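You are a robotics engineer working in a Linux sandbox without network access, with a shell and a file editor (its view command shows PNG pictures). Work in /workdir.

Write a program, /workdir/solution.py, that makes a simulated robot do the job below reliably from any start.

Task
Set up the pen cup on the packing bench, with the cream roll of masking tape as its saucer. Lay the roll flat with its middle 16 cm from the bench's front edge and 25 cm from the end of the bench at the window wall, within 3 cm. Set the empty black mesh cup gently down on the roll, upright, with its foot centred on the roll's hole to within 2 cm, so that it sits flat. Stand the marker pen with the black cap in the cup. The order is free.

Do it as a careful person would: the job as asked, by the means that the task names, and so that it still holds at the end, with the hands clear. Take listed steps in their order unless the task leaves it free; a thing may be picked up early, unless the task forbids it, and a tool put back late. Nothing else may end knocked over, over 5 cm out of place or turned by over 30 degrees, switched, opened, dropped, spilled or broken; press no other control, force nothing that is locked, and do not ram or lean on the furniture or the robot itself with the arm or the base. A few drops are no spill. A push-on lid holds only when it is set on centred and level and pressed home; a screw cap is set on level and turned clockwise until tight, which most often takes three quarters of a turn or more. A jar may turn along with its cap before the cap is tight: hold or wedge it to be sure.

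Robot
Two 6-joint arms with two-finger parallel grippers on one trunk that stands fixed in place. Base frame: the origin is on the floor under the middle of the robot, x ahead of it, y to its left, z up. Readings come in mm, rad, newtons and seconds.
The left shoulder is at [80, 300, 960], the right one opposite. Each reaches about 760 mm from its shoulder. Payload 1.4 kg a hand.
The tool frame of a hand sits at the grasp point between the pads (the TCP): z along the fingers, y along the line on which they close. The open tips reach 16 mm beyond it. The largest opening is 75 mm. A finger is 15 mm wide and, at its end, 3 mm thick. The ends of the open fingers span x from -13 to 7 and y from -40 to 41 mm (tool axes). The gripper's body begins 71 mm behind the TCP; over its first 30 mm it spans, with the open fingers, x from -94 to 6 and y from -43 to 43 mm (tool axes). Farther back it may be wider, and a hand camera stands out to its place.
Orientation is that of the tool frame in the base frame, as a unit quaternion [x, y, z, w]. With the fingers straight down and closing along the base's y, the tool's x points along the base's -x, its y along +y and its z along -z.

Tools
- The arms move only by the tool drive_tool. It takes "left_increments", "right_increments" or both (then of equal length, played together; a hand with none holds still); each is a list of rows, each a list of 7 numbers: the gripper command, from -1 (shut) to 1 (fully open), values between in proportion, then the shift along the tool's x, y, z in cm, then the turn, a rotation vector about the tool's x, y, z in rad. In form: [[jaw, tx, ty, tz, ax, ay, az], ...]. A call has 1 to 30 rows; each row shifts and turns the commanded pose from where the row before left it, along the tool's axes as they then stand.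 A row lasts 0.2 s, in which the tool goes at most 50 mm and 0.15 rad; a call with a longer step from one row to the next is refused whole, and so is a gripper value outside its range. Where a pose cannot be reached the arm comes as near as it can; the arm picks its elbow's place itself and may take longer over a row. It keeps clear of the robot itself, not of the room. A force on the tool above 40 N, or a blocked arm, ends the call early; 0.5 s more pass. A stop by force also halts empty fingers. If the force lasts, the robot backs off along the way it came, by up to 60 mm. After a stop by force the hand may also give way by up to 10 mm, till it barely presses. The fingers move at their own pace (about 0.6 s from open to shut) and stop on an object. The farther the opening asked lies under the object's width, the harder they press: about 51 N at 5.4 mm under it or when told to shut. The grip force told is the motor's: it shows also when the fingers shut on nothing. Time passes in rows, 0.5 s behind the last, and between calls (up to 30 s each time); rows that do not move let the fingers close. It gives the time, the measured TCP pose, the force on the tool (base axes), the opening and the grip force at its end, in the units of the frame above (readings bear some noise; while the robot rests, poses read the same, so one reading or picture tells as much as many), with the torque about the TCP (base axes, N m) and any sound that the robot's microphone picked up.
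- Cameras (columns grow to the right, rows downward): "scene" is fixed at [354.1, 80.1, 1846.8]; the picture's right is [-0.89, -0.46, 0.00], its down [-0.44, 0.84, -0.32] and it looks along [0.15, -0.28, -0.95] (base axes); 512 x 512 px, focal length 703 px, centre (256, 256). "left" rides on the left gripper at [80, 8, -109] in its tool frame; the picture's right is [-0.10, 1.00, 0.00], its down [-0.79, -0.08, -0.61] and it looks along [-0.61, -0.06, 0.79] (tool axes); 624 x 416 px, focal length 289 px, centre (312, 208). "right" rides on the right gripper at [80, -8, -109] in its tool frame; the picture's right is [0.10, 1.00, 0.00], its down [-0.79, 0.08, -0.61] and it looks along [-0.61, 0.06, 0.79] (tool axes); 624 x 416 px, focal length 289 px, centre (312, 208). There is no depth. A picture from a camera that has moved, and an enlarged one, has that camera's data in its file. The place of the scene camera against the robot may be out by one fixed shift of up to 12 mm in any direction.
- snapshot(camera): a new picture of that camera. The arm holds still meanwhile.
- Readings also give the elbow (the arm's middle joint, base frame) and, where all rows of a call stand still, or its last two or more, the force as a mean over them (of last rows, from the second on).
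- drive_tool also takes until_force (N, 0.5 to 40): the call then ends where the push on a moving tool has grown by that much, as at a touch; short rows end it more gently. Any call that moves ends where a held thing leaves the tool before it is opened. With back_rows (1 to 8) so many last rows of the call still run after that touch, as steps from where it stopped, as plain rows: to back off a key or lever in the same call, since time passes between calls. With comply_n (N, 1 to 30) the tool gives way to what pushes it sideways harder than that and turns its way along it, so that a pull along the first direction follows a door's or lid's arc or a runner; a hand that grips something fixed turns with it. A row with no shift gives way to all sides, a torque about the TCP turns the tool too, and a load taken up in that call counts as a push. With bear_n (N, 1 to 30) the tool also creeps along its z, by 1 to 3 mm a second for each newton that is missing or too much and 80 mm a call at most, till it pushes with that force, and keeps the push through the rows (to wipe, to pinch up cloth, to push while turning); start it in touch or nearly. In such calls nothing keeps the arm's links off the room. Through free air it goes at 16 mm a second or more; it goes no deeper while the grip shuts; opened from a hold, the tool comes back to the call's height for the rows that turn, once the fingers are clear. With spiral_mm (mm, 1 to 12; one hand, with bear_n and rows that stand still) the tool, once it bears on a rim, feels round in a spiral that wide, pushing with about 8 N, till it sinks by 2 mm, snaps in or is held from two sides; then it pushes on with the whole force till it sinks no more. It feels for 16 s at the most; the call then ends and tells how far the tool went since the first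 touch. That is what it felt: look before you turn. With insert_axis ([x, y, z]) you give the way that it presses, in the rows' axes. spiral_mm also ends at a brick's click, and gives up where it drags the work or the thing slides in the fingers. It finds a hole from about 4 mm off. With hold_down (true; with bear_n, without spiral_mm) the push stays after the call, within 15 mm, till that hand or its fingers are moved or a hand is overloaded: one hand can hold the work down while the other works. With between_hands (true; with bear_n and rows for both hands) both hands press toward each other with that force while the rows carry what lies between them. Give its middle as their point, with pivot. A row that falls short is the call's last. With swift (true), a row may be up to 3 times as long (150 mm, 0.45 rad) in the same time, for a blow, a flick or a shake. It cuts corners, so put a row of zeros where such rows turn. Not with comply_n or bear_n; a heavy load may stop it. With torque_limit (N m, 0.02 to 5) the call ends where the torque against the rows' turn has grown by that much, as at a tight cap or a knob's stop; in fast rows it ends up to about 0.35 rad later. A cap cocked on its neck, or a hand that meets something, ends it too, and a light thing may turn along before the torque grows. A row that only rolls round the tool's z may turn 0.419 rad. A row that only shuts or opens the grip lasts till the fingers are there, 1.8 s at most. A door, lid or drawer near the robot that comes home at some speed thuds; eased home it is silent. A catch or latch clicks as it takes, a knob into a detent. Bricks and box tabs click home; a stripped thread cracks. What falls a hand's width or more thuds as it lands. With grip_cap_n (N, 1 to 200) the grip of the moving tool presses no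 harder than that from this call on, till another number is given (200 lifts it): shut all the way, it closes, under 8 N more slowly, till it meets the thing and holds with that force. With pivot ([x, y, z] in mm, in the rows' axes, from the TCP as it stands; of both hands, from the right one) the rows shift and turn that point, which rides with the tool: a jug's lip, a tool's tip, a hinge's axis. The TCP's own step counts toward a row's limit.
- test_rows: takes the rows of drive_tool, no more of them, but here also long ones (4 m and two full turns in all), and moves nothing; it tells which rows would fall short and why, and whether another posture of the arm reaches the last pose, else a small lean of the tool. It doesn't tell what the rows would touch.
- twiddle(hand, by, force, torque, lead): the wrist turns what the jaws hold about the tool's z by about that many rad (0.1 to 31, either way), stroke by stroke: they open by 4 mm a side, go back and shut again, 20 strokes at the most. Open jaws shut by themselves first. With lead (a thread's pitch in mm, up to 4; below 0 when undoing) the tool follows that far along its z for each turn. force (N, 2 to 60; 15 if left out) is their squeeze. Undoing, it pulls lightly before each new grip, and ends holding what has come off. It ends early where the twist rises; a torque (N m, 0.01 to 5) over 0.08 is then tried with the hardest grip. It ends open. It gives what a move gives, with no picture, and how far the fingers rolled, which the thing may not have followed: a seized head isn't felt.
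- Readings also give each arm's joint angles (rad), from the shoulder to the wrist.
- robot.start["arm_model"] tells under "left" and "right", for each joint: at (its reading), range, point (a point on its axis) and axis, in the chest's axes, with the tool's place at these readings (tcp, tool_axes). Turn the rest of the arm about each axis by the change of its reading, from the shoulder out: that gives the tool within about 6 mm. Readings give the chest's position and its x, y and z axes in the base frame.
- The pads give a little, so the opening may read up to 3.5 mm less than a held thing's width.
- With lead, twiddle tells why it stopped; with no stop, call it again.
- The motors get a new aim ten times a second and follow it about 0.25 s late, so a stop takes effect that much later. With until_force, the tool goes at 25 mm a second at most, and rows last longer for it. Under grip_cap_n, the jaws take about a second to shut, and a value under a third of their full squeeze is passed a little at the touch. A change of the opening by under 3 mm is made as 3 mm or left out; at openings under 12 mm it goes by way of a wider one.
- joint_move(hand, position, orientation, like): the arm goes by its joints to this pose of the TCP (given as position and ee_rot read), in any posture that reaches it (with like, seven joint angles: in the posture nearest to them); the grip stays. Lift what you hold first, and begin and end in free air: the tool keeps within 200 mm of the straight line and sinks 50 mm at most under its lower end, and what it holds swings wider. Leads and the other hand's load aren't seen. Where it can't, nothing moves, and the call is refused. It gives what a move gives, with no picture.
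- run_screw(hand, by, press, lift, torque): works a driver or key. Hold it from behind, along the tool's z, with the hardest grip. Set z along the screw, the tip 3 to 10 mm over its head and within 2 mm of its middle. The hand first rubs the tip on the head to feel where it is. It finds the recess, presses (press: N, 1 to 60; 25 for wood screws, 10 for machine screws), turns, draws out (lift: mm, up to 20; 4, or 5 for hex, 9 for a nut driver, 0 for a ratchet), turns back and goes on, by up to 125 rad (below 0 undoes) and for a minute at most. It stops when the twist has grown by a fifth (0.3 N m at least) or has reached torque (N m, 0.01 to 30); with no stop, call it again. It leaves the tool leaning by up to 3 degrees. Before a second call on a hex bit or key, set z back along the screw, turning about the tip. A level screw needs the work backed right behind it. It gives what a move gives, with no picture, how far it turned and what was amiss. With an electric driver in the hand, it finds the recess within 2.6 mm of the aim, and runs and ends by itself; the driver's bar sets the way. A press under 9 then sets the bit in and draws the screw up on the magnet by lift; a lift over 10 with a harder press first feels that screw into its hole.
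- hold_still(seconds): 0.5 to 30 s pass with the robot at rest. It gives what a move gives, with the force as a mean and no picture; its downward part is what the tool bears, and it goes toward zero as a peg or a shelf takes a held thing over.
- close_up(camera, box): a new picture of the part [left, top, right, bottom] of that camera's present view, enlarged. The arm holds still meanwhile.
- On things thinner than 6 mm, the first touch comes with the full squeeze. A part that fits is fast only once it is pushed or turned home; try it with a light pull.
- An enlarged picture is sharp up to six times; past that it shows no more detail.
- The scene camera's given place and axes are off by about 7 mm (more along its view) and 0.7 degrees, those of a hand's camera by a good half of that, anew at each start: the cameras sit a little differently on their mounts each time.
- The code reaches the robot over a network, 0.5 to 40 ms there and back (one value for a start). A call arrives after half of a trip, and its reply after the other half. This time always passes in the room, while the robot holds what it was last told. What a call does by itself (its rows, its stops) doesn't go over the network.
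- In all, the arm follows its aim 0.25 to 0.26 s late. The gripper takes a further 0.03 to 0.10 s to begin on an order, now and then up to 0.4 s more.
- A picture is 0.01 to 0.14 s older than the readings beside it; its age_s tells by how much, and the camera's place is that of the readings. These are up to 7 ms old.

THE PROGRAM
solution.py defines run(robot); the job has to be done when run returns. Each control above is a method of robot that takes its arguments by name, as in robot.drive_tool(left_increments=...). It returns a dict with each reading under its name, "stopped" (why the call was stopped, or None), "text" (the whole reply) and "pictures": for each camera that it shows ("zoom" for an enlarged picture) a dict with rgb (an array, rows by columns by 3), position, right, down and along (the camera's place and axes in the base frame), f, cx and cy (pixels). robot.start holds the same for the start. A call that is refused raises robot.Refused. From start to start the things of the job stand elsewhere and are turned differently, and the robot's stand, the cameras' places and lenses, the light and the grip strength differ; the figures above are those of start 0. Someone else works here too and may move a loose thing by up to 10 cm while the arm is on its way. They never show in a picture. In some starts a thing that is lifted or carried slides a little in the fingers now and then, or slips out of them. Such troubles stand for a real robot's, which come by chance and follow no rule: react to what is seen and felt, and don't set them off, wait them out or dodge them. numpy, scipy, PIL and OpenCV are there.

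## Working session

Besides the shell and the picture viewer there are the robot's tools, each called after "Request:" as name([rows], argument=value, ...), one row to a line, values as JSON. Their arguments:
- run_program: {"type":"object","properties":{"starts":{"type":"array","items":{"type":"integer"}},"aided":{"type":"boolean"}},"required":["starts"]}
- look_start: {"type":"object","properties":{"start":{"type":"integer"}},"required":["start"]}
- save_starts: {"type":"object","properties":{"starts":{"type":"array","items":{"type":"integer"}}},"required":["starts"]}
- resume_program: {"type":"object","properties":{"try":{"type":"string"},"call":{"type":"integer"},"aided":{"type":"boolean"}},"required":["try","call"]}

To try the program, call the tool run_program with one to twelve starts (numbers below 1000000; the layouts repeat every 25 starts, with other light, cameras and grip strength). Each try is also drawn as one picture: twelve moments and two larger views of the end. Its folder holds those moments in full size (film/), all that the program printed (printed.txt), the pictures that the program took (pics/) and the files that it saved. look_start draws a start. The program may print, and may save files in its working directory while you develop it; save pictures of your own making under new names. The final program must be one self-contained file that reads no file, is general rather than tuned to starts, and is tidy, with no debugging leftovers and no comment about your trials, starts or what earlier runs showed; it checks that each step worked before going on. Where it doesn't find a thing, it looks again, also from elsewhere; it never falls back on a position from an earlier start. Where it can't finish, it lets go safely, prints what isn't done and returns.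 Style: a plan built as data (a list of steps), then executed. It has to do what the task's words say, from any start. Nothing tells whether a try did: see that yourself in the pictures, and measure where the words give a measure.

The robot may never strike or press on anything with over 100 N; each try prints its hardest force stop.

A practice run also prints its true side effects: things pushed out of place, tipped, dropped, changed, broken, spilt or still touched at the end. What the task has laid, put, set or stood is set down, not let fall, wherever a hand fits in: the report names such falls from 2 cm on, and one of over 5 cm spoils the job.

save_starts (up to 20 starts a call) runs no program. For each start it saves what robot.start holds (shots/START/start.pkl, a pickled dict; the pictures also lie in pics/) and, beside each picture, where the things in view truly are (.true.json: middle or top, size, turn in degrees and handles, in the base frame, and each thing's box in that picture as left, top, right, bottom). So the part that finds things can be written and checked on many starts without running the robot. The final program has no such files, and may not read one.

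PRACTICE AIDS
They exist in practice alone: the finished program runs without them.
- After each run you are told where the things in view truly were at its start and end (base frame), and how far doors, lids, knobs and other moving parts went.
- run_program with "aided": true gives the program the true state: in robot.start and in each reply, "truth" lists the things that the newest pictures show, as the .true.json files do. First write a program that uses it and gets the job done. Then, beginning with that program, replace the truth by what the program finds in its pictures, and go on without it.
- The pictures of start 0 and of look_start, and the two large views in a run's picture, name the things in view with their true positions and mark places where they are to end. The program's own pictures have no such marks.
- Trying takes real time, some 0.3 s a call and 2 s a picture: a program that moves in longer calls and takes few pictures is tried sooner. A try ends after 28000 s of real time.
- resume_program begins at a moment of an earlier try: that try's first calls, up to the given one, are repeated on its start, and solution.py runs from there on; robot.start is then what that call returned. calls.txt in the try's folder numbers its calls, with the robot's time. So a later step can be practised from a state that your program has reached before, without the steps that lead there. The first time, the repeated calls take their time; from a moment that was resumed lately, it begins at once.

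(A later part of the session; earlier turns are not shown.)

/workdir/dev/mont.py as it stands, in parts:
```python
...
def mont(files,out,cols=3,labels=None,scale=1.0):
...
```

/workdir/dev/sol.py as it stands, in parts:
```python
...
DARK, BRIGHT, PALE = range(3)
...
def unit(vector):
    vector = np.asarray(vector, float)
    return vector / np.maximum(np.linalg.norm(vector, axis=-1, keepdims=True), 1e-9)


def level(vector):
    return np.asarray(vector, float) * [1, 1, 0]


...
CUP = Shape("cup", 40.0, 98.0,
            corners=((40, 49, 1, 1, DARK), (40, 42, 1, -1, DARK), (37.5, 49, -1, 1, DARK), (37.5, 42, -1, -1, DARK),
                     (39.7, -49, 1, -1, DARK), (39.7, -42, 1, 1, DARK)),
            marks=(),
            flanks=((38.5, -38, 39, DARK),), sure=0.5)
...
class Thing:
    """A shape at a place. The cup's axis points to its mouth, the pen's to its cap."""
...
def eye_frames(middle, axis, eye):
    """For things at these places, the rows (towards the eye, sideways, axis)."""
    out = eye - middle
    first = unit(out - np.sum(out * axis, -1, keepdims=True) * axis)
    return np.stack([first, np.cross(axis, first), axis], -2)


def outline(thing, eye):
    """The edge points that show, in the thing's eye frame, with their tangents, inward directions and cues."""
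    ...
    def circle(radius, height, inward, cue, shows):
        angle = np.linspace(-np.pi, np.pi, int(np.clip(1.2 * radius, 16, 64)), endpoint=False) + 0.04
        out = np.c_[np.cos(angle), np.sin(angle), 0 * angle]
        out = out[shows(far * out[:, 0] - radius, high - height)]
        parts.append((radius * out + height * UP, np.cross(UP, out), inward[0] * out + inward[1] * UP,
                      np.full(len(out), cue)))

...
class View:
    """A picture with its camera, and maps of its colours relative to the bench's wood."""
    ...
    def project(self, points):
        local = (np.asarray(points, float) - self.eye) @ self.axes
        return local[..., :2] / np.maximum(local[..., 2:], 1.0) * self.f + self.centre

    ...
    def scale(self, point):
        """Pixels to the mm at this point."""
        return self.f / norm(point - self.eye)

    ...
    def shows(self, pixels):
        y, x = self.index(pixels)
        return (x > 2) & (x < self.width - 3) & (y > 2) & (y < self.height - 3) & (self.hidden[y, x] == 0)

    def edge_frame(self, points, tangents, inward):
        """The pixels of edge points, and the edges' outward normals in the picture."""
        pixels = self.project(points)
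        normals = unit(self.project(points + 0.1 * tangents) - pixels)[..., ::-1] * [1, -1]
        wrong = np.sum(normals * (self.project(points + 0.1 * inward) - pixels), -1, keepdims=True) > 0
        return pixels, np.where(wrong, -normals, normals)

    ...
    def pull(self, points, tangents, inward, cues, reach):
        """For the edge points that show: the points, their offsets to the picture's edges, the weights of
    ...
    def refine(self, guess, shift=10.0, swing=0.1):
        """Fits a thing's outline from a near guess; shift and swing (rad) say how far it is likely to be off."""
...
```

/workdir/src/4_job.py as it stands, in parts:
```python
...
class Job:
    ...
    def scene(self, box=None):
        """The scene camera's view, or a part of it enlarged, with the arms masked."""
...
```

```bash
cd /workdir; head -150 runs/006_start0/printed.txt | cut -c1-260
```

```text
      v3 search roll [ 519.5 -194.7  862.7] [0.02, -0.02, 1.0] q0.69 s1.00
      v4 search roll [ 519.3 -194.   862.4] [-0.01, 0.01, 1.0] q0.98 s1.00
      v6 search cup [ 655.4 -209.6  919.4] [-0.02, 0.02, 1.0] q0.97 s1.00
      v7 search cup [ 658.3 -212.4  911.1] [-0.01, 0.01, 1.0] q0.86 s1.00
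      v8 search roll [ 519.5 -194.5  863.3] [0.02, -0.02, 1.0] q0.69 s1.00
      v9 search roll [ 519.3 -194.   862.6] [-0.01, 0.0, 1.0] q0.98 s1.00
      v10 search pen [403.4 -36.7 857.3] [0.06, -1.0, 0.01] q0.96 s1.00
      v11 search pen [403.8 -37.2 852.9] [0.06, -1.0, 0.04] q0.88 s1.00
   [12 t5] survey: corner [ 389.8 -310.8] 0.2 dz 0.1 cup [268.8  97.5] z911 t0 roll [130.  116.3] z862 t0 pen [ 15.  273.5] z859 t90 stands False TRUE roll[522, -182, 862]t0 cup[665, -205, 899]t0 pen[406, -24, 859]t0
lay the roll at its place
   [12 t5] choose: right tilt 30 turn 20 side 1
      v12 refine cup d[0.1 0.  0. ] q0.93 s1.00
      v12 refine roll d[ 0.3 -1.4  0. ] q0.54 s0.32
      v12 search roll [ 519.3 -195.4  863.4] [-0.0, -0.0, 1.0] q0.56 s0.31
      v12 refine pen d[-0.5  0.8 -0. ] q0.96 s1.00
      v13 search roll [ 522.8 -178.4  866.4] [-0.02, -0.03, 1.0] q0.85 s0.89
   [16 t12] match: right roll d[ 3.5 15.6  3.9] 2.1deg bias [ 2.4 13.1  2.9] twist [ 1.3  1.5 -0.8] mounts 2
   [16 t12] choose: right tilt 30 turn 20 side 1
      v14 search roll [ 518.2 -190.3  862.5] [0.0, -0.0, 1.0] q0.93 s0.86
   [19 t15] match: right roll d[-1.1  3.7 -0. ] 0.1deg bias [ 1.3 16.7  3. ] twist [ 1.5  1.5 -0.8] mounts 3
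   [25 t21] sink: short None miss [-0.1  0.  -0.3] lag [1.2 0.1 6.3]
      v15 search roll [ 519.7 -195.   862.2] [0.0, 0.0, 1.0] q0.95 s0.82
   [26 t21] match: right roll d[ 0.3 -1.  -0.3] 0.2deg bias [ 1.6 15.7  2.6] twist [ 1.3  1.4 -0.8] mounts 4
   [27 t23] set_jaw: 0 -> 18.6
      v16 search roll [ 519.1 -192.3  881.2] [0.01, 0.0, 1.0] q0.98 s0.78
   [30 t26] check_load: [  1.3 -46.2  11.4] [-0.498, 0.009, -0.867] tilt 0.5 z881 open 18.6 TRUE roll[522, -179, 880]t1 cup[665, -205, 899]t0 pen[406, -24, 859]t0
      v17 refine cup d[0.1 0.  0. ] q0.94 s1.00
      v17 refine pen d[-0.5  0.8 -0. ] q0.95 s1.00
      v18 search roll [547.5 -62.5 881. ] [-0.03, -0.01, 1.0] q0.99 s0.76
   [33 t29] check_load: [  0.1 -46.9  11.3] [-0.458, 0.019, -0.889] tilt 2.0 z881 open 18.3 TRUE roll[552, -53, 879]t2 cup[665, -205, 899]t0 pen[406, -24, 859]t0
      v19 refine cup d[0.1 0.  0. ] q0.94 s1.00
      v19 refine pen d[-0.6  0.7 -0. ] q0.97 s0.80
   [42 t36] sink: short 2.1 miss [1.  0.7 2.1] lag [-0.3 -0.5  6. ]
      v20 search cup [ 655.7 -209.9  918.6] [-0.02, 0.02, 1.0] q0.97 s1.00
      v21 search cup [ 658.2 -212.4  911.1] [-0.01, 0.01, 1.0] q0.85 s1.00
      v22 search roll [552.2 -62.2 863.6] [0.05, -0.03, 1.0] q0.72 s1.00
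      v23 search roll [551.7 -61.7 862.7] [-0.0, 0.0, 1.0] q0.98 s1.00
      v24 search pen [403.4 -36.7 857.2] [0.05, -1.0, 0.01] q0.97 s1.00
      v25 search pen [403.8 -37.2 853.1] [0.06, -1.0, 0.05] q0.88 s1.00
   [52 t43] survey: corner [ 389.8 -310.8] 0.2 dz 0.1 cup [268.8  97.5] z911 t0 roll [162.8 248.5] z862 t0 pen [ 15.  273.5] z859 t90 stands False TRUE roll[555, -50, 862]t0 cup[665, -205, 899]t0 pen[406, -24, 859]t0
set the cup on the roll
   [52 t43] choose: right tilt 44 turn 350 side -1
      v26 refine cup d[ 0.1  0.  -0. ] q0.93 s0.95
      v26 refine roll d[ 0.3 -0.5  0. ] q0.60 s1.00
      v26 refine pen d[-0.5  0.8 -0. ] q0.97 s1.00
      v27 search cup [ 664.9 -220.1  902.5] [-0.03, -0.02, 1.0] q0.63 s0.96
   [56 t49] match: right cup d[ 6.6 -7.7 -8.6] 2.1deg bias [ 5.6  5.6 -9.3] twist [ 2.5  2.7 -1.9] mounts 5
   [56 t49] choose: right tilt 42 turn 0 side -1
      v28 search cup [ 664.2 -209.2  911.1] [0.01, 0.03, 1.0] q0.54 s0.83
   [59 t53] match: right cup d[ 6.   3.1 -0. ] 1.6deg bias [12.2 11.  -8.1] twist [ 1.4  2.2 -0.8] mounts 5
   [63 t58] sink: short None miss [-0.3  0.5  0.2] lag [-0.3  0.5 -5.9]
      v29 search cup [ 659.2 -210.4  912.8] [-0.0, -0.0, 1.0] q0.54 s0.81
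   [64 t58] match: right cup d[1.  2.  1.6] 0.3deg bias [13.  12.7 -6.7] twist [ 1.6  2.4 -1. ] mounts 5
   [65 t59] set_jaw: 0 -> 5.6
      v30 search cup [ 655.4 -215.8  936.3] [0.01, 0.01, 1.0] q0.59 s0.70
   [68 t61] check_load: [24.8 36.5 34.1] [-0.647, -0.004, -0.763] tilt 0.5 z936 open 5.6 TRUE roll[555, -50, 862]t0 cup[666, -206, 924]t0 pen[406, -24, 859]t0
      v31 refine pen d[-0.5  0.8 -0. ] q0.93 s1.00
      v31 refine roll d[ 0.4 -0.5  0. ] q0.60 s1.00
      v32 search cup [552.5 -55.3 947.3] [0.06, 0.09, 0.99] q0.51 s0.73
   [72 t66] check_load: [17.3 40.7 33.7] [-0.706, 0.05, -0.706] tilt 6.1 z947 open 5.6 TRUE roll[507, 17, 862]t0 cup[562, -54, 928]t1 pen[406, -24, 859]t0
      v33 refine pen d[-0.5  0.8 -0. ] q0.95 s1.00
      v33 refine roll d[-1.4  0.7 -0. ] q0.03 s0.31
      v33 search roll [503.6   4.2 862.7] [0.06, -0.02, 1.0] q0.63 s0.84
   [80 t74] sink: short 7.5 miss [-0.2 -0.6  7.5] lag [-3.  -2.6 -8.2]
      v34 search cup [554.4 -65.9 916.5] [-0.02, 0.01, 1.0] q0.86 s1.00
      v35 search cup [556.8 -67.6 910.9] [-0.04, 0.03, 1.0] q0.77 s1.00
      v36 search roll [502.2   5.7 861.2] [0.06, -0.02, 1.0] q0.63 s0.93
      v37 search roll [501.4   6.8 862. ] [-0.01, -0.0, 1.0] q0.91 s0.95
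      v38 search pen [403.4 -36.7 857.2] [0.06, -1.0, 0.01] q0.96 s1.00
      v39 search pen [403.8 -37.3 852.4] [0.06, -1.0, 0.05] q0.88 s1.00
   [89 t80] survey: corner [ 389.8 -310.8] 0.2 dz 0.1 cup [167.8 242.7] z911 t0 roll [112.7 317.2] z862 t0 pen [ 15.  273.4] z859 t90 stands False TRUE roll[505, 19, 862]t0 cup[562, -57, 899]t0 pen[406, -24, 859]t0
lay the roll at its place
   [89 t80] choose: right tilt 38 turn 30 side 1
      v40 refine cup d[-1.   0.7 -0. ] q0.82 s1.00
      v40 refine roll d[ 0.3 -0.8  0. ] q0.49 s0.93
      v40 search roll [502.1   5.8 861.4] [0.06, -0.02, 1.0] q0.63 s0.93
the roll is no longer where it was
      v41 search cup [554.6 -66.1 915.5] [-0.02, 0.01, 1.0] q0.85 s1.00
      v42 search cup [554.5 -66.1 916.8] [-0.02, 0.02, 1.0] q0.74 s1.00
      v43 search roll [502.1   5.8 861.7] [0.06, -0.03, 1.0] q0.64 s0.93
      v44 search roll [502.2   6.5 858.2] [0.1, -0.08, 0.99] q0.80 s0.95
      v45 search pen [403.5 -36.7 857.2] [0.05, -1.0, 0.01] q0.97 s1.00
      v46 search pen [403.8 -37.2 852.9] [0.06, -1.0, 0.04] q0.86 s1.00
   [101 t93] survey: corner [ 389.8 -310.8] 0.2 dz 0.1 cup [165.6 244.2] z924 t0 roll [113.5 316.9] z858 t7 pen [ 15.  273.5] z859 t90 stands False TRUE roll[505, 19, 862]t0 cup[562, -57, 899]t0 pen[406, -24, 859]t0
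lay the roll at its place
   [101 t93] choose: right tilt 38 turn 30 side 1
      v47 refine cup d[-2.2  1.7 -0. ] q0.81 s1.00
      v47 refine roll d[ 0.3 -0.6  0. ] q0.68 s0.93
      v47 refine pen d[-0.6  0.6 -0. ] q0.93 s0.82
      v48 search cup [545.6 -68.7 910.1] [-0.01, -0.0, 1.0] q0.69 s0.96
   [105 t99] match: right cup d[ -8.9  -2.7 -13.9] 0.4deg bias [  3.7   9.6 -21.2] twist [ 1.7  2.7 -1.1] mounts 5
   [105 t99] choose: right tilt 38 turn 30 side 1
      v49 search cup [552.6 -61.8 925.8] [0.01, -0.0, 1.0] q0.62 s0.82
   [107 t102] match: right cup d[-1.9  4.2  1.8] 0.7deg bias [  2.8  13.5 -19. ] twist [ 2.1  2.2 -1.4] mounts 5
   [111 t107] sink: short None miss [ 0.3  0.8 -0.1] lag [ 0.3 -0.9  3.4]
      v50 search cup [558.1 -64.1 923. ] [-0.01, 0.0, 1.0] q0.56 s0.83
   [112 t107] match: right cup d[ 3.6  2.  -1. ] 0.5deg bias [  6.   15.6 -20.2] twist [ 1.8  2.6 -1.2] mounts 5
   [115 t110] set_jaw: 0 -> 5.0
      v51 search cup [555.6 -64.2 947.4] [0.02, 0.02, 1.0] q0.56 s0.70
   [118 t113] check_load: [ 27.3 -36.9  37.9] [-0.642, 0.011, -0.767] tilt 1.6 z947 open 5.0 TRUE roll[505, 19, 862]t0 cup[568, -53, 920]t1 pen[406, -24, 859]t0
      v52 refine pen d[-0.5  0.8 -0. ] q0.96 s0.96
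      v52 refine roll d[-0.2 -0.3  0. ] q0.72 s0.73
   [122 t117] reach: miss [5.1 2.9 7.2] [ 0.9 -1.8 -0. ] lag [15.6 16.5 22.9]
      v53 search cup [ 523.  -164.9  925.6] [-0.06, -0.03, 1.0] q0.59 s0.72
   [123 t117] check_load: [ 24.6 -38.9  41. ] [-0.62, 0.002, -0.785] tilt 3.8 z926 open 5.0 TRUE roll[505, 19, 862]t0 cup[529, -149, 902]t4 pen[406, -24, 859]t0
      v54 refine pen d[-0.5  0.8 -0. ] q0.96 s1.00
      v54 refine roll d[-0.  -0.3  0.1] q0.69 s1.00
   [125 t118] reach: miss [-2.4 -6.8 -2.7] [-0.7  0.2 -0.9] lag [13.2  9.7 20.2]
   [127 t120] sink: short 23.4 miss [-2.3 -6.7 23.4] lag [11.9  7.8 27.6]
the cup met something on its way down
   [129 t123] sink: short 23.1 miss [ 1.9  0.6 23.1] lag [13.8  8.4 35.5]
      v55 search cup [ 498.5 -163.3  917.8] [-0.02, 0.02, 1.0] q0.98 s1.00
      v56 search cup [ 499.7 -165.6  909.7] [-0.0, 0.0, 1.0] q0.80 s1.00
      v57 search roll [501.9   6.2 860.8] [0.06, -0.03, 1.0] q0.66 s1.00
      v58 search roll [501.1   7.1 862. ] [-0.01, 0.0, 1.0] q0.92 s1.00
      v59 search pen [403.5 -36.7 857.1] [0.05, -1.0, 0.01] q0.97 s1.00
      v60 search pen [403.7 -37.  855.1] [0.06, -1.0, 0.01] q0.88 s1.00
   [139 t131] survey: corner [ 389.8 -310.8] 0.2 dz 0.1 cup [110.4 144.8] z899 t0 roll [112.4 317.5] z862 t0 pen [ 14.9 273.8] z859 t90 stands False TRUE roll[505, 19, 862]t0 cup[504, -157, 899]t0 pen[406, -24, 859]t0
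lay the roll at its place
   [139 t131] choose: right tilt 30 turn 40 side 1
      v61 refine cup d[ 2.  -3.1  0.1] q0.86 s1.00
      v61 refine roll d[ 0.2 -0.6 -0. ] q0.50 s0.51
      v61 search roll [501.7   6.2 860.5] [0.0, -0.02, 1.0] q0.54 s0.52
      v61 search roll [501.1   6.8 866.6] [-0.22, -0.09, 0.97] q0.77 s0.50
      v61 refine roll d[-1.8  0.4 -0. ] q0.77 s0.51
the roll has been moved by 13 mm
      v61 refine pen d[0. 0. 0.] q0.00 s0.00
      v61 search pen [377.8  56.2 858.5] [0.01, -1.0, 0.0] q0.46 s0.57
      v61 search pen [377.5  50.3 866.5] [-0.0, -1.0, 0.08] q0.43 s0.62
   [142 t137] choose: right tilt 30 turn 40 side 1
      v62 refine cup d[ 1.9 -3.1  0.1] q0.85 s1.00
      v62 refine roll d[-0.1  0.3 -0. ] q0.66 s0.69
      v62 refine pen d[0. 0. 0.] q0.00 s0.00
      v62 search pen [377.9  56.2 858.8] [0.01, -1.0, 0.0] q0.47 s0.55
      v62 search pen [377.3  55.4 873.2] [0.01, -1.0, 0.1] q0.44 s0.55
      v63 search roll [495.6   8.2 888.6] [0.01, 0.0, 1.0] q0.74 s0.93
the roll has been moved by 13 mm
   [146 t141] choose: right tilt 30 turn 40 side 1
      v64 refine cup d[ 1.9 -3.1  0.1] q0.85 s1.00
      v64 refine roll d[-0.7 -0.4 -0. ] q0.39 s0.52
      v64 search roll [501.9   6.2 859.8] [0.0, -0.02, 1.0] q0.52 s0.55
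      v64 search roll [501.2   6.8 866.4] [-0.26, -0.09, 0.96] q0.75 s0.53
      v64 refine roll d[-2.2  0.5 -0. ] q0.73 s0.53
the roll has been moved by 11 mm
      v64 refine pen d[0. 0. 0.] q0.00 s0.00
      v64 search pen [377.8  56.2 858.8] [0.01, -1.0, 0.0] q0.47 s0.53
      v64 search pen [376.8  56.6 890.4] [0.02, -0.99, -0.16] q0.51 s0.51
   [149 t144] choose: right tilt 30 turn 40 side 1
      v65 refine cup d[ 1.9 -3.   0.1] q0.85 s1.00
      v65 refine roll d[-0.1  0.2 -0. ] q0.66 s0.70
```

View /workdir/runs/006_start0/film.png

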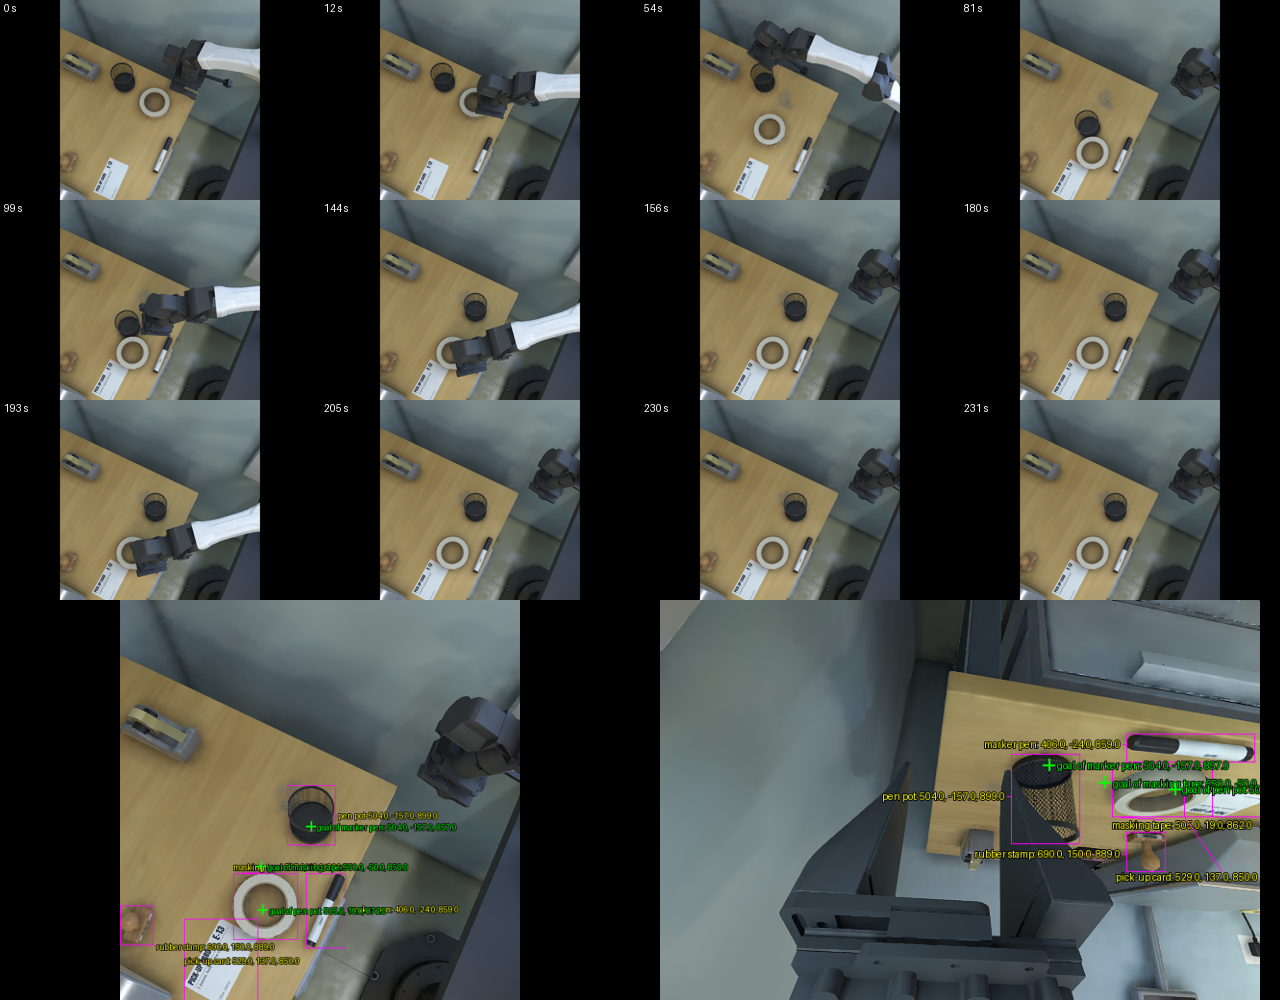

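```bash
cd /workdir
cat dev/mont.py; cat > dev/lk.py <<'E'
import sys,pickle,glob,numpy as np,cv2
sys.path.insert(0,'/workdir/dev')
import sol
from mont import mont
SH={'roll':sol.ROLL,'cup':sol.CUP,'pen':sol.PEN}
def load(run):
    d=glob.glob(f'/workdir/runs/{int(run):03d}_*')[0]
    return pickle.load(open(d+'/looks.pkl','rb'))
def view(L,fit=None):
    pic=dict(L['pic']); pic['rgb']=cv2.imdecode(L['png'],1)
    v=sol.View(pic,L['wood']); v.rgb=pic['rgb']
    if fit is not None:
        v.eye,v.axes=fit['eye'],fit['axes']; v.hidden=cv2.imdecode(fit['hidden'],0)
    return v
def pts(v,thing):
    p,t,i,c=sol.outline(thing,v.eye); fr=sol.eye_frames(thing.middle,thing.axis,v.eye)
    return v.project(thing.middle+p@fr)
def draw(v,things,zoom=False,k=2,size=620,mask=True):
    P=[pts(v,t) for t,_ in things]
    x0,y0,x1,y1=0,0,v.width,v.height
    if zoom and P:
        a=np.concatenate(P[-1:]); lo=a.min(0)-20; hi=a.max(0)+20; c=(lo+hi)/2; h=max(hi-lo)/2
        x0,y0,x1,y1=max(0,int(c[0]-h)),max(0,int(c[1]-h)),min(v.width,int(c[0]+h)),min(v.height,int(c[1]+h))
        if x1-x0<10 or y1-y0<10: x0,y0,x1,y1=0,0,v.width,v.height
    k=size/max(x1-x0,y1-y0)
    im=v.rgb.copy()
    if mask:
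        e=cv2.morphologyEx(v.hidden,cv2.MORPH_GRADIENT,np.ones((2,2),np.uint8))>0; im[e]=(im[e]*0.5+np.array([0,60,127])).astype(np.uint8)
    im=cv2.resize(im[y0:y1,x0:x1],None,fx=k,fy=k,interpolation=cv2.INTER_CUBIC)
    for p,(t,col) in zip(P,things):
        for q,s in zip(p,v.shows(p)):
            q=(q-[x0,y0]+0.5)*k-0.5
            if abs(q).max()<5000: cv2.circle(im,(int(round(q[0]*8)),int(round(q[1]*8))),10,col if s else (0,120,255),-1,cv2.LINE_AA,3)
    return im
if __name__=='__main__':
    args=[a for a in sys.argv[1:] if not a.startswith('-')]; z='-z' in sys.argv; raw='-r' in sys.argv
    ims=[];labs=[]
    run=args[0]; Ls=load(run)
    for a in args[1:]:
        if ':' in a: run,a=a.split(':'); Ls=load(run)
        a,_,f=a.partition('.')
        L=Ls[int(a)]; fits=L['fits']
        if f: fits=[fits[int(f)]]
        v=view(L,fits[-1] if fits else None)
        th=[(sol.Thing(SH[f['shape']],f['middle'],f['axis']),(255,0,0) if f['q']<SH[f['shape']].sure else (0,255,0)) for f in fits]
        im=draw(v,th,z,size=460 if len(args)>5 else 620)
        if raw and not z: im=draw(v,[],False,size=460 if len(args)>5 else 620,mask=False)
        ims.append(im); labs.append(f"{run}:v{a} {L['tag']} "+' '.join(f"{f['shape']}{f['q']:.2f}" for f in fits[-3:]))
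    mont(ims,'/workdir/view/a.png',3 if len(args)>5 else 2,labs)
E
python3 dev/lk.py 6 7 27 28 29 30 32 -z
```

```text
import sys,numpy as np
from PIL import Image,ImageDraw
def mont(files,out,cols=3,labels=None,scale=1.0):
    ims=[Image.open(f).convert('RGB') if isinstance(f,str) else Image.fromarray(f) for f in files]
    if scale!=1: ims=[i.resize((int(i.width*scale),int(i.height*scale)),Image.LANCZOS) for i in ims]
    w=max(i.width for i in ims);h=max(i.height for i in ims)
    rows=(len(ims)+cols-1)//cols
    M=Image.new('RGB',(w*cols,h*rows))
    for k,i in enumerate(ims):
        d=ImageDraw.Draw(i); d.text((4,4),str(labels[k] if labels else k),fill=(255,0,0))
        M.paste(i,((k%cols)*w,(k//cols)*h))
    M.save(out)
if __name__=='__main__':
    mont(sys.argv[3:],sys.argv[1],int(sys.argv[2]),[f[-25:] for f in sys.argv[3:]])
```

View /workdir/view/a.png

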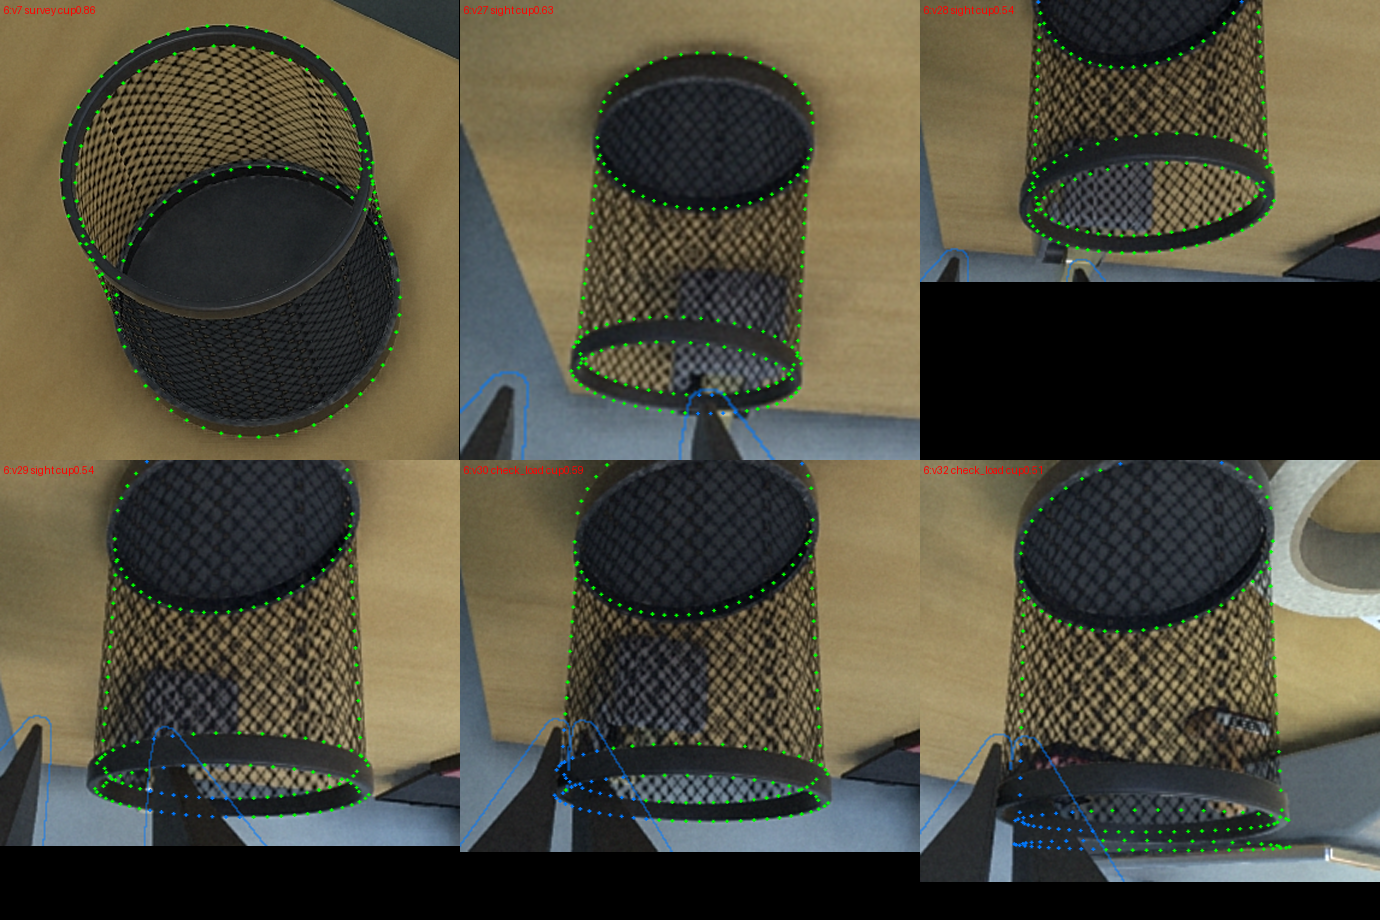

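```bash
cd /workdir; python3 - <<'E'
import sys; sys.path.insert(0,'dev')
from lk import *
Ls=load(6)
ims=[]
for i in (7,28,32):
    v=view(Ls[i]); im=v.rgb
    im=(255*(im/255.)**0.6).astype(np.uint8)
    ims.append(cv2.resize(im,None,fx=2 if i==7 else 2.2,fy=2 if i==7 else 2.2,interpolation=cv2.INTER_CUBIC))
mont(ims[:1],'view/a.png',1); mont(ims[1:],'view/b.png',1)
E
python3 -c "
import json,glob
for t in json.load(open(glob.glob('shots/0/pics/*scene.true.json')[0])): print(t)
" | cut -c1-400
```

```text
time_s
things
```

View /workdir/view/a.png

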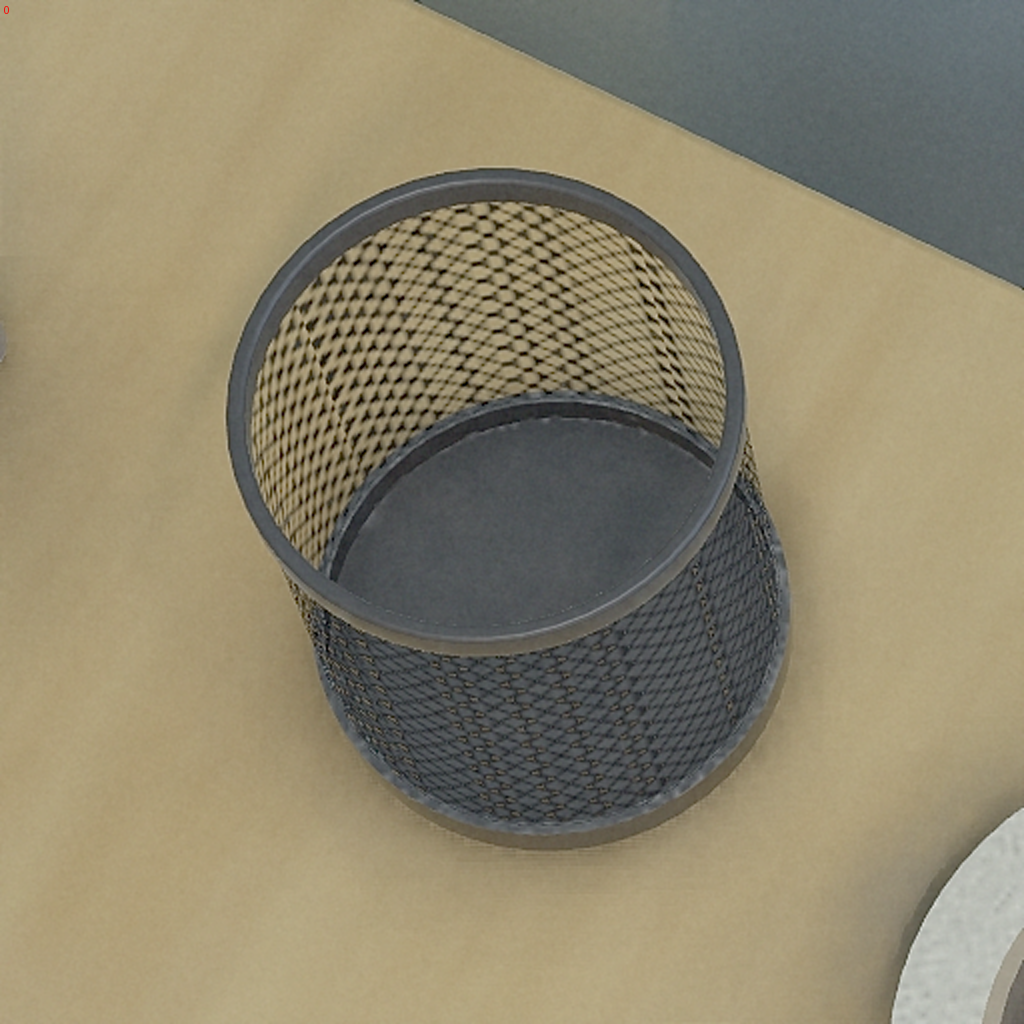

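View /workdir/view/b.png

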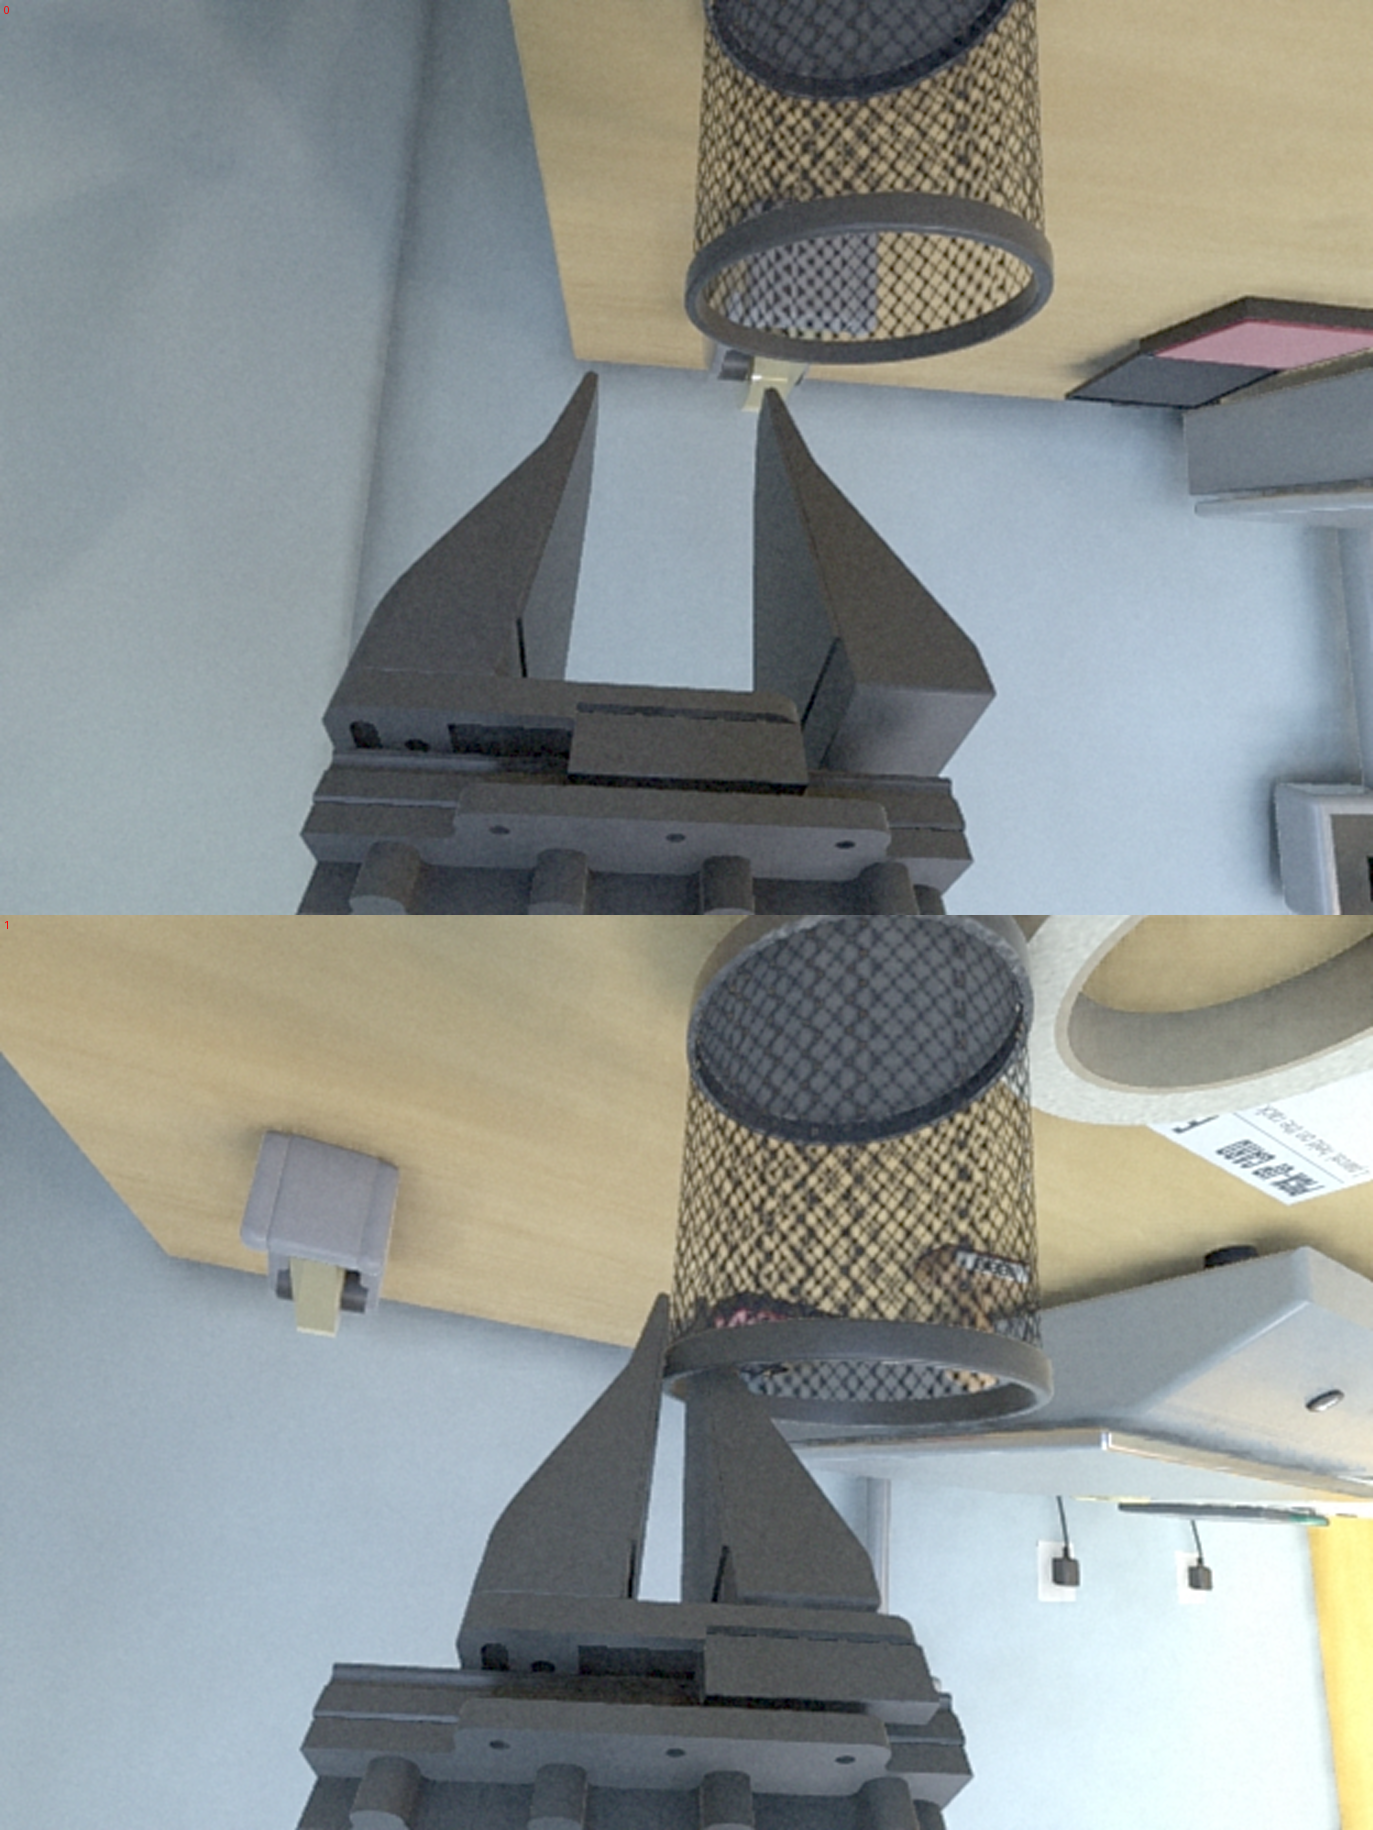

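```bash
cd /workdir; python3 -c "
import json,glob
for t in json.load(open(glob.glob('shots/0/pics/*scene.true.json')[0]))['things']: print(t)
" | cut -c1-300
cat > dev/cal.py <<'E'
import sys; sys.path.insert(0,'/workdir/dev')
from lk import *
from sol import *
np.set_printoptions(precision=2,suppress=True,linewidth=200)
Ls=load(6)
def cupshape(p):
    ro,ht,hb,ri,rf,hf,rm,hi=p
    return ((ro,ht,1,1,DARK),(ro,hb,1,-1,DARK),(ri,ht,-1,1,DARK),(ri,hi,-1,-1,DARK),(rf,-48.7,1,-1,DARK),(rf,hf,1,1,DARK)),((rm,-38,39,DARK),)
def setshape(p,flank=True):
    c,f=cupshape(p); object.__setattr__(CUP,'corners',c); object.__setattr__(CUP,'flanks',f if flank else ())
views=[]
for i,L in enumerate(Ls):
    fs=[f for f in L['fits'] if f['shape']=='cup']
    if fs and (L['pic']['f']>2000 or L['pic']['f']<400) and i not in (32,) and i<60:
        v=view(L,fs[-1]); th=Thing(CUP,fs[-1]['middle'].copy(),fs[-1]['axis'])
        k=int(2*round(v.scale(th.middle)*0.6)+1); k=max(k,3)
        v.cues[DARK]=cv2.morphologyEx(v.cues[DARK],cv2.MORPH_OPEN,cv2.getStructuringElement(cv2.MORPH_ELLIPSE,(k,k)))
        scene=v.f>2000
        if scene:
            z=L['truth']['cup']['centre'][2]; th.middle=v.eye+(th.middle-v.eye)*(z-v.eye[2])/(th.middle[2]-v.eye[2])
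        views.append([i,v,th,scene])
p=np.array([40.5,48.7,42,37.3,40.3,-42,39.3,42.])
for it in range(10):
    H=np.eye(8)*0.05; g=np.zeros(8); qs=[]
    for e in views:
        i,v,th,scene=e
        setshape(p,False); th=v.refine(th,(10,10,0.02) if scene else 10.,0.1); e[2]=th; qs.append(th.quality)
        P,T,I,C=outline(th,v.eye); fr=eye_frames(th.middle,th.axis,v.eye)
        W=th.middle+P@fr
        px,nn=v.edge_frame(W,T@fr,I@fr); s=v.shows(px)
        seen,off,w,slope=v.pull(W,T@fr,I@fr,C,4)
        P=P[s]; I=I[s]; r=np.hypot(P[:,0],P[:,1]); h=P[:,2]; out=unit(level(P))@fr
        sr=np.sum(slope*out,1); sh=slope@th.axis
        eq=lambda a,b:np.abs(a-b)<1e-6
        J=np.c_[sr*eq(r,p[0]),sh*eq(h,p[1]),sh*(eq(h,p[2])&eq(r,p[0])),sr*eq(r,p[3]),sr*eq(r,p[4]),sh*eq(h,p[5]),0*sr,sh*(eq(h,p[7])&eq(r,p[3]))]
        A=np.c_[slope,np.cross(seen-th.middle,slope)]
        ww=w/(1+(off/1.2)**2)**2
        pr=np.diag([0.01,0.01,1e4 if scene else 0.01,100,100,100])
        AA=np.linalg.inv(A.T@(A*ww[:,None])+pr); AJ=A.T@(J*ww[:,None])
        H+=J.T@(J*ww[:,None])-AJ.T@AA@AJ; g+=J.T@(ww*off)-AJ.T@AA@(A.T@(ww*off))
    p=p+np.linalg.solve(H,g); print(p,np.mean(qs))
print(np.array(qs))
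for i,v,th,sc in views: print(i,sc,th.middle,th.axis,round(th.quality,2),Ls[i]['truth']['cup']['centre'])
ims=[draw(v,[(th,(0,255,0))],True,size=460) for i,v,th,sc in views if i in (7,27,28,29,30,53)]
mont(ims,'view/a.png',3)
E
python3 dev/cal.py
```

```text
{'name': 'masking tape', 'centre': [522.0, -182.0, 862.0], 'size': [112.0, 112.0, 25.0], 'yaw': -156.0, 'tilt': 0, 'foot_top_z': [850.0, 875.0], 'box': [204, 225, 280, 304]}
{'name': 'pen pot', 'centre': [665.0, -205.0, 899.0], 'size': [80.0, 80.0, 98.0], 'yaw': 38.0, 'tilt': 0, 'foot_top_z': [850.0, 948.0], 'box': [129, 160, 193, 237]}
{'name': 'marker pen', 'centre': [406.0, -24.0, 859.0], 'size': [135.0, 20.0, 18.0], 'yaw': -87.0, 'tilt': 0, 'foot_top_z': [850.0, 868.0], 'box': [238, 350, 288, 445]}
{'name': 'pick-up card', 'centre': [530.0, 130.0, 850.0], 'size': [127.0, 76.0, 0.0], 'yaw': -86.0, 'tilt': 0, 'foot_top_z': [850.0, 850.0], 'box': [86, 403, 176, 512]}
{'name': 'rubber stamp', 'centre': [690.0, 150.0, 889.0], 'size': [62.0, 32.0, 78.0], 'yaw': -82.0, 'tilt': 0, 'foot_top_z': [850.0, 928.0], 'handles': [[690.0, 150.0, 911.0]], 'box': [0, 391, 42, 441]}
{'name': 'top drawer', 'centre': [611.0, 30.0, 641.0], 'handles': [[387.0, 30.0, 745.0]], 'moves': 'slides', 'axis': [-1.0, 0.0, 0.0], 'now': 0.0, 'shut_open': [0.0, 328.0], 'box': [223, 381, 289, 509]}
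{'name': 'parcel scale', 'centre': [805.0, 400.0, 1060.0], 'size': [380.0, 470.0, 420.0], 'yaw': -90.0, 'tilt': 0, 'foot_top_z': [850.0, 1270.0], 'box': [0, 467, 68, 512]}
[ 40.69  48.8   42.49  37.53  40.08 -40.68  39.3   42.51] 0.6913056458745684
[ 40.76  48.76  42.61  37.66  39.93 -39.84  39.3   42.55] 0.7615091843264443
[ 40.78  48.9   42.81  37.73  39.8  -39.2   39.3   42.7 ] 0.809781904731478
[ 40.78  48.95  42.89  37.76  39.74 -38.91  39.3   42.73] 0.8178692970957074
[ 40.79  48.91  42.87  37.78  39.73 -38.83  39.3   42.69] 0.8137433997222355
[ 40.79  48.85  42.82  37.79  39.73 -38.83  39.3   42.62] 0.8114164599350521
[ 40.8   48.81  42.79  37.8   39.73 -38.82  39.3   42.58] 0.8075864868504661
[ 40.8   48.78  42.75  37.8   39.73 -38.83  39.3   42.55] 0.8085938947541373
[ 40.8   48.77  42.74  37.8   39.73 -38.83  39.3   42.53] 0.8118445915835244
[ 40.8   48.75  42.72  37.81  39.73 -38.82  39.3   42.51] 0.8147946085248675
[0.95 0.94 0.89 0.74 0.78 0.75 0.78 0.8  0.88 0.85 0.67 0.73 0.75 0.91]
7 True [ 661.91 -215.98  899.  ] [ 0. -0.  1.] 0.95 [665.0, -205.0, 899.0]
21 True [ 661.92 -215.98  899.  ] [ 0. -0.  1.] 0.94 [665.0, -205.0, 899.0]
27 False [ 666.23 -220.25  901.26] [-0.01 -0.02  1.  ] 0.89 [665.0, -205.0, 899.0]
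28 False [ 661.07 -211.58  912.22] [0.02 0.02 1.  ] 0.74 [665.0, -205.0, 899.0]
29 False [ 655.88 -212.55  913.32] [ 0.01 -0.    1.  ] 0.78 [665.0, -205.0, 899.0]
30 False [ 656.31 -214.72  935.67] [ 0.01 -0.01  1.  ] 0.75 [666.0, -206.0, 924.0]
35 True [559.1  -69.42 899.  ] [-0.03  0.03  1.  ] 0.78 [562.0, -57.0, 899.0]
42 True [559.09 -69.4  899.  ] [-0.03  0.02  1.  ] 0.8 [562.0, -57.0, 899.0]
48 False [547.21 -68.03 908.37] [0.01 0.   1.  ] 0.88 [562.0, -57.0, 899.0]
49 False [554.29 -61.5  924.55] [0.02 0.01 1.  ] 0.85 [562.0, -57.0, 899.0]
50 False [555.81 -64.58 923.33] [0.01 0.01 1.  ] 0.67 [562.0, -57.0, 899.0]
51 False [557.56 -63.   946.63] [0.01 0.01 1.  ] 0.73 [568.0, -53.0, 920.0]
53 False [ 520.96 -163.85  925.71] [-0.05 -0.02  1.  ] 0.75 [529.0, -149.0, 902.0]
56 True [ 501.19 -168.09  899.  ] [ 0. -0.  1.] 0.91 [504.0, -157.0, 899.0]
```

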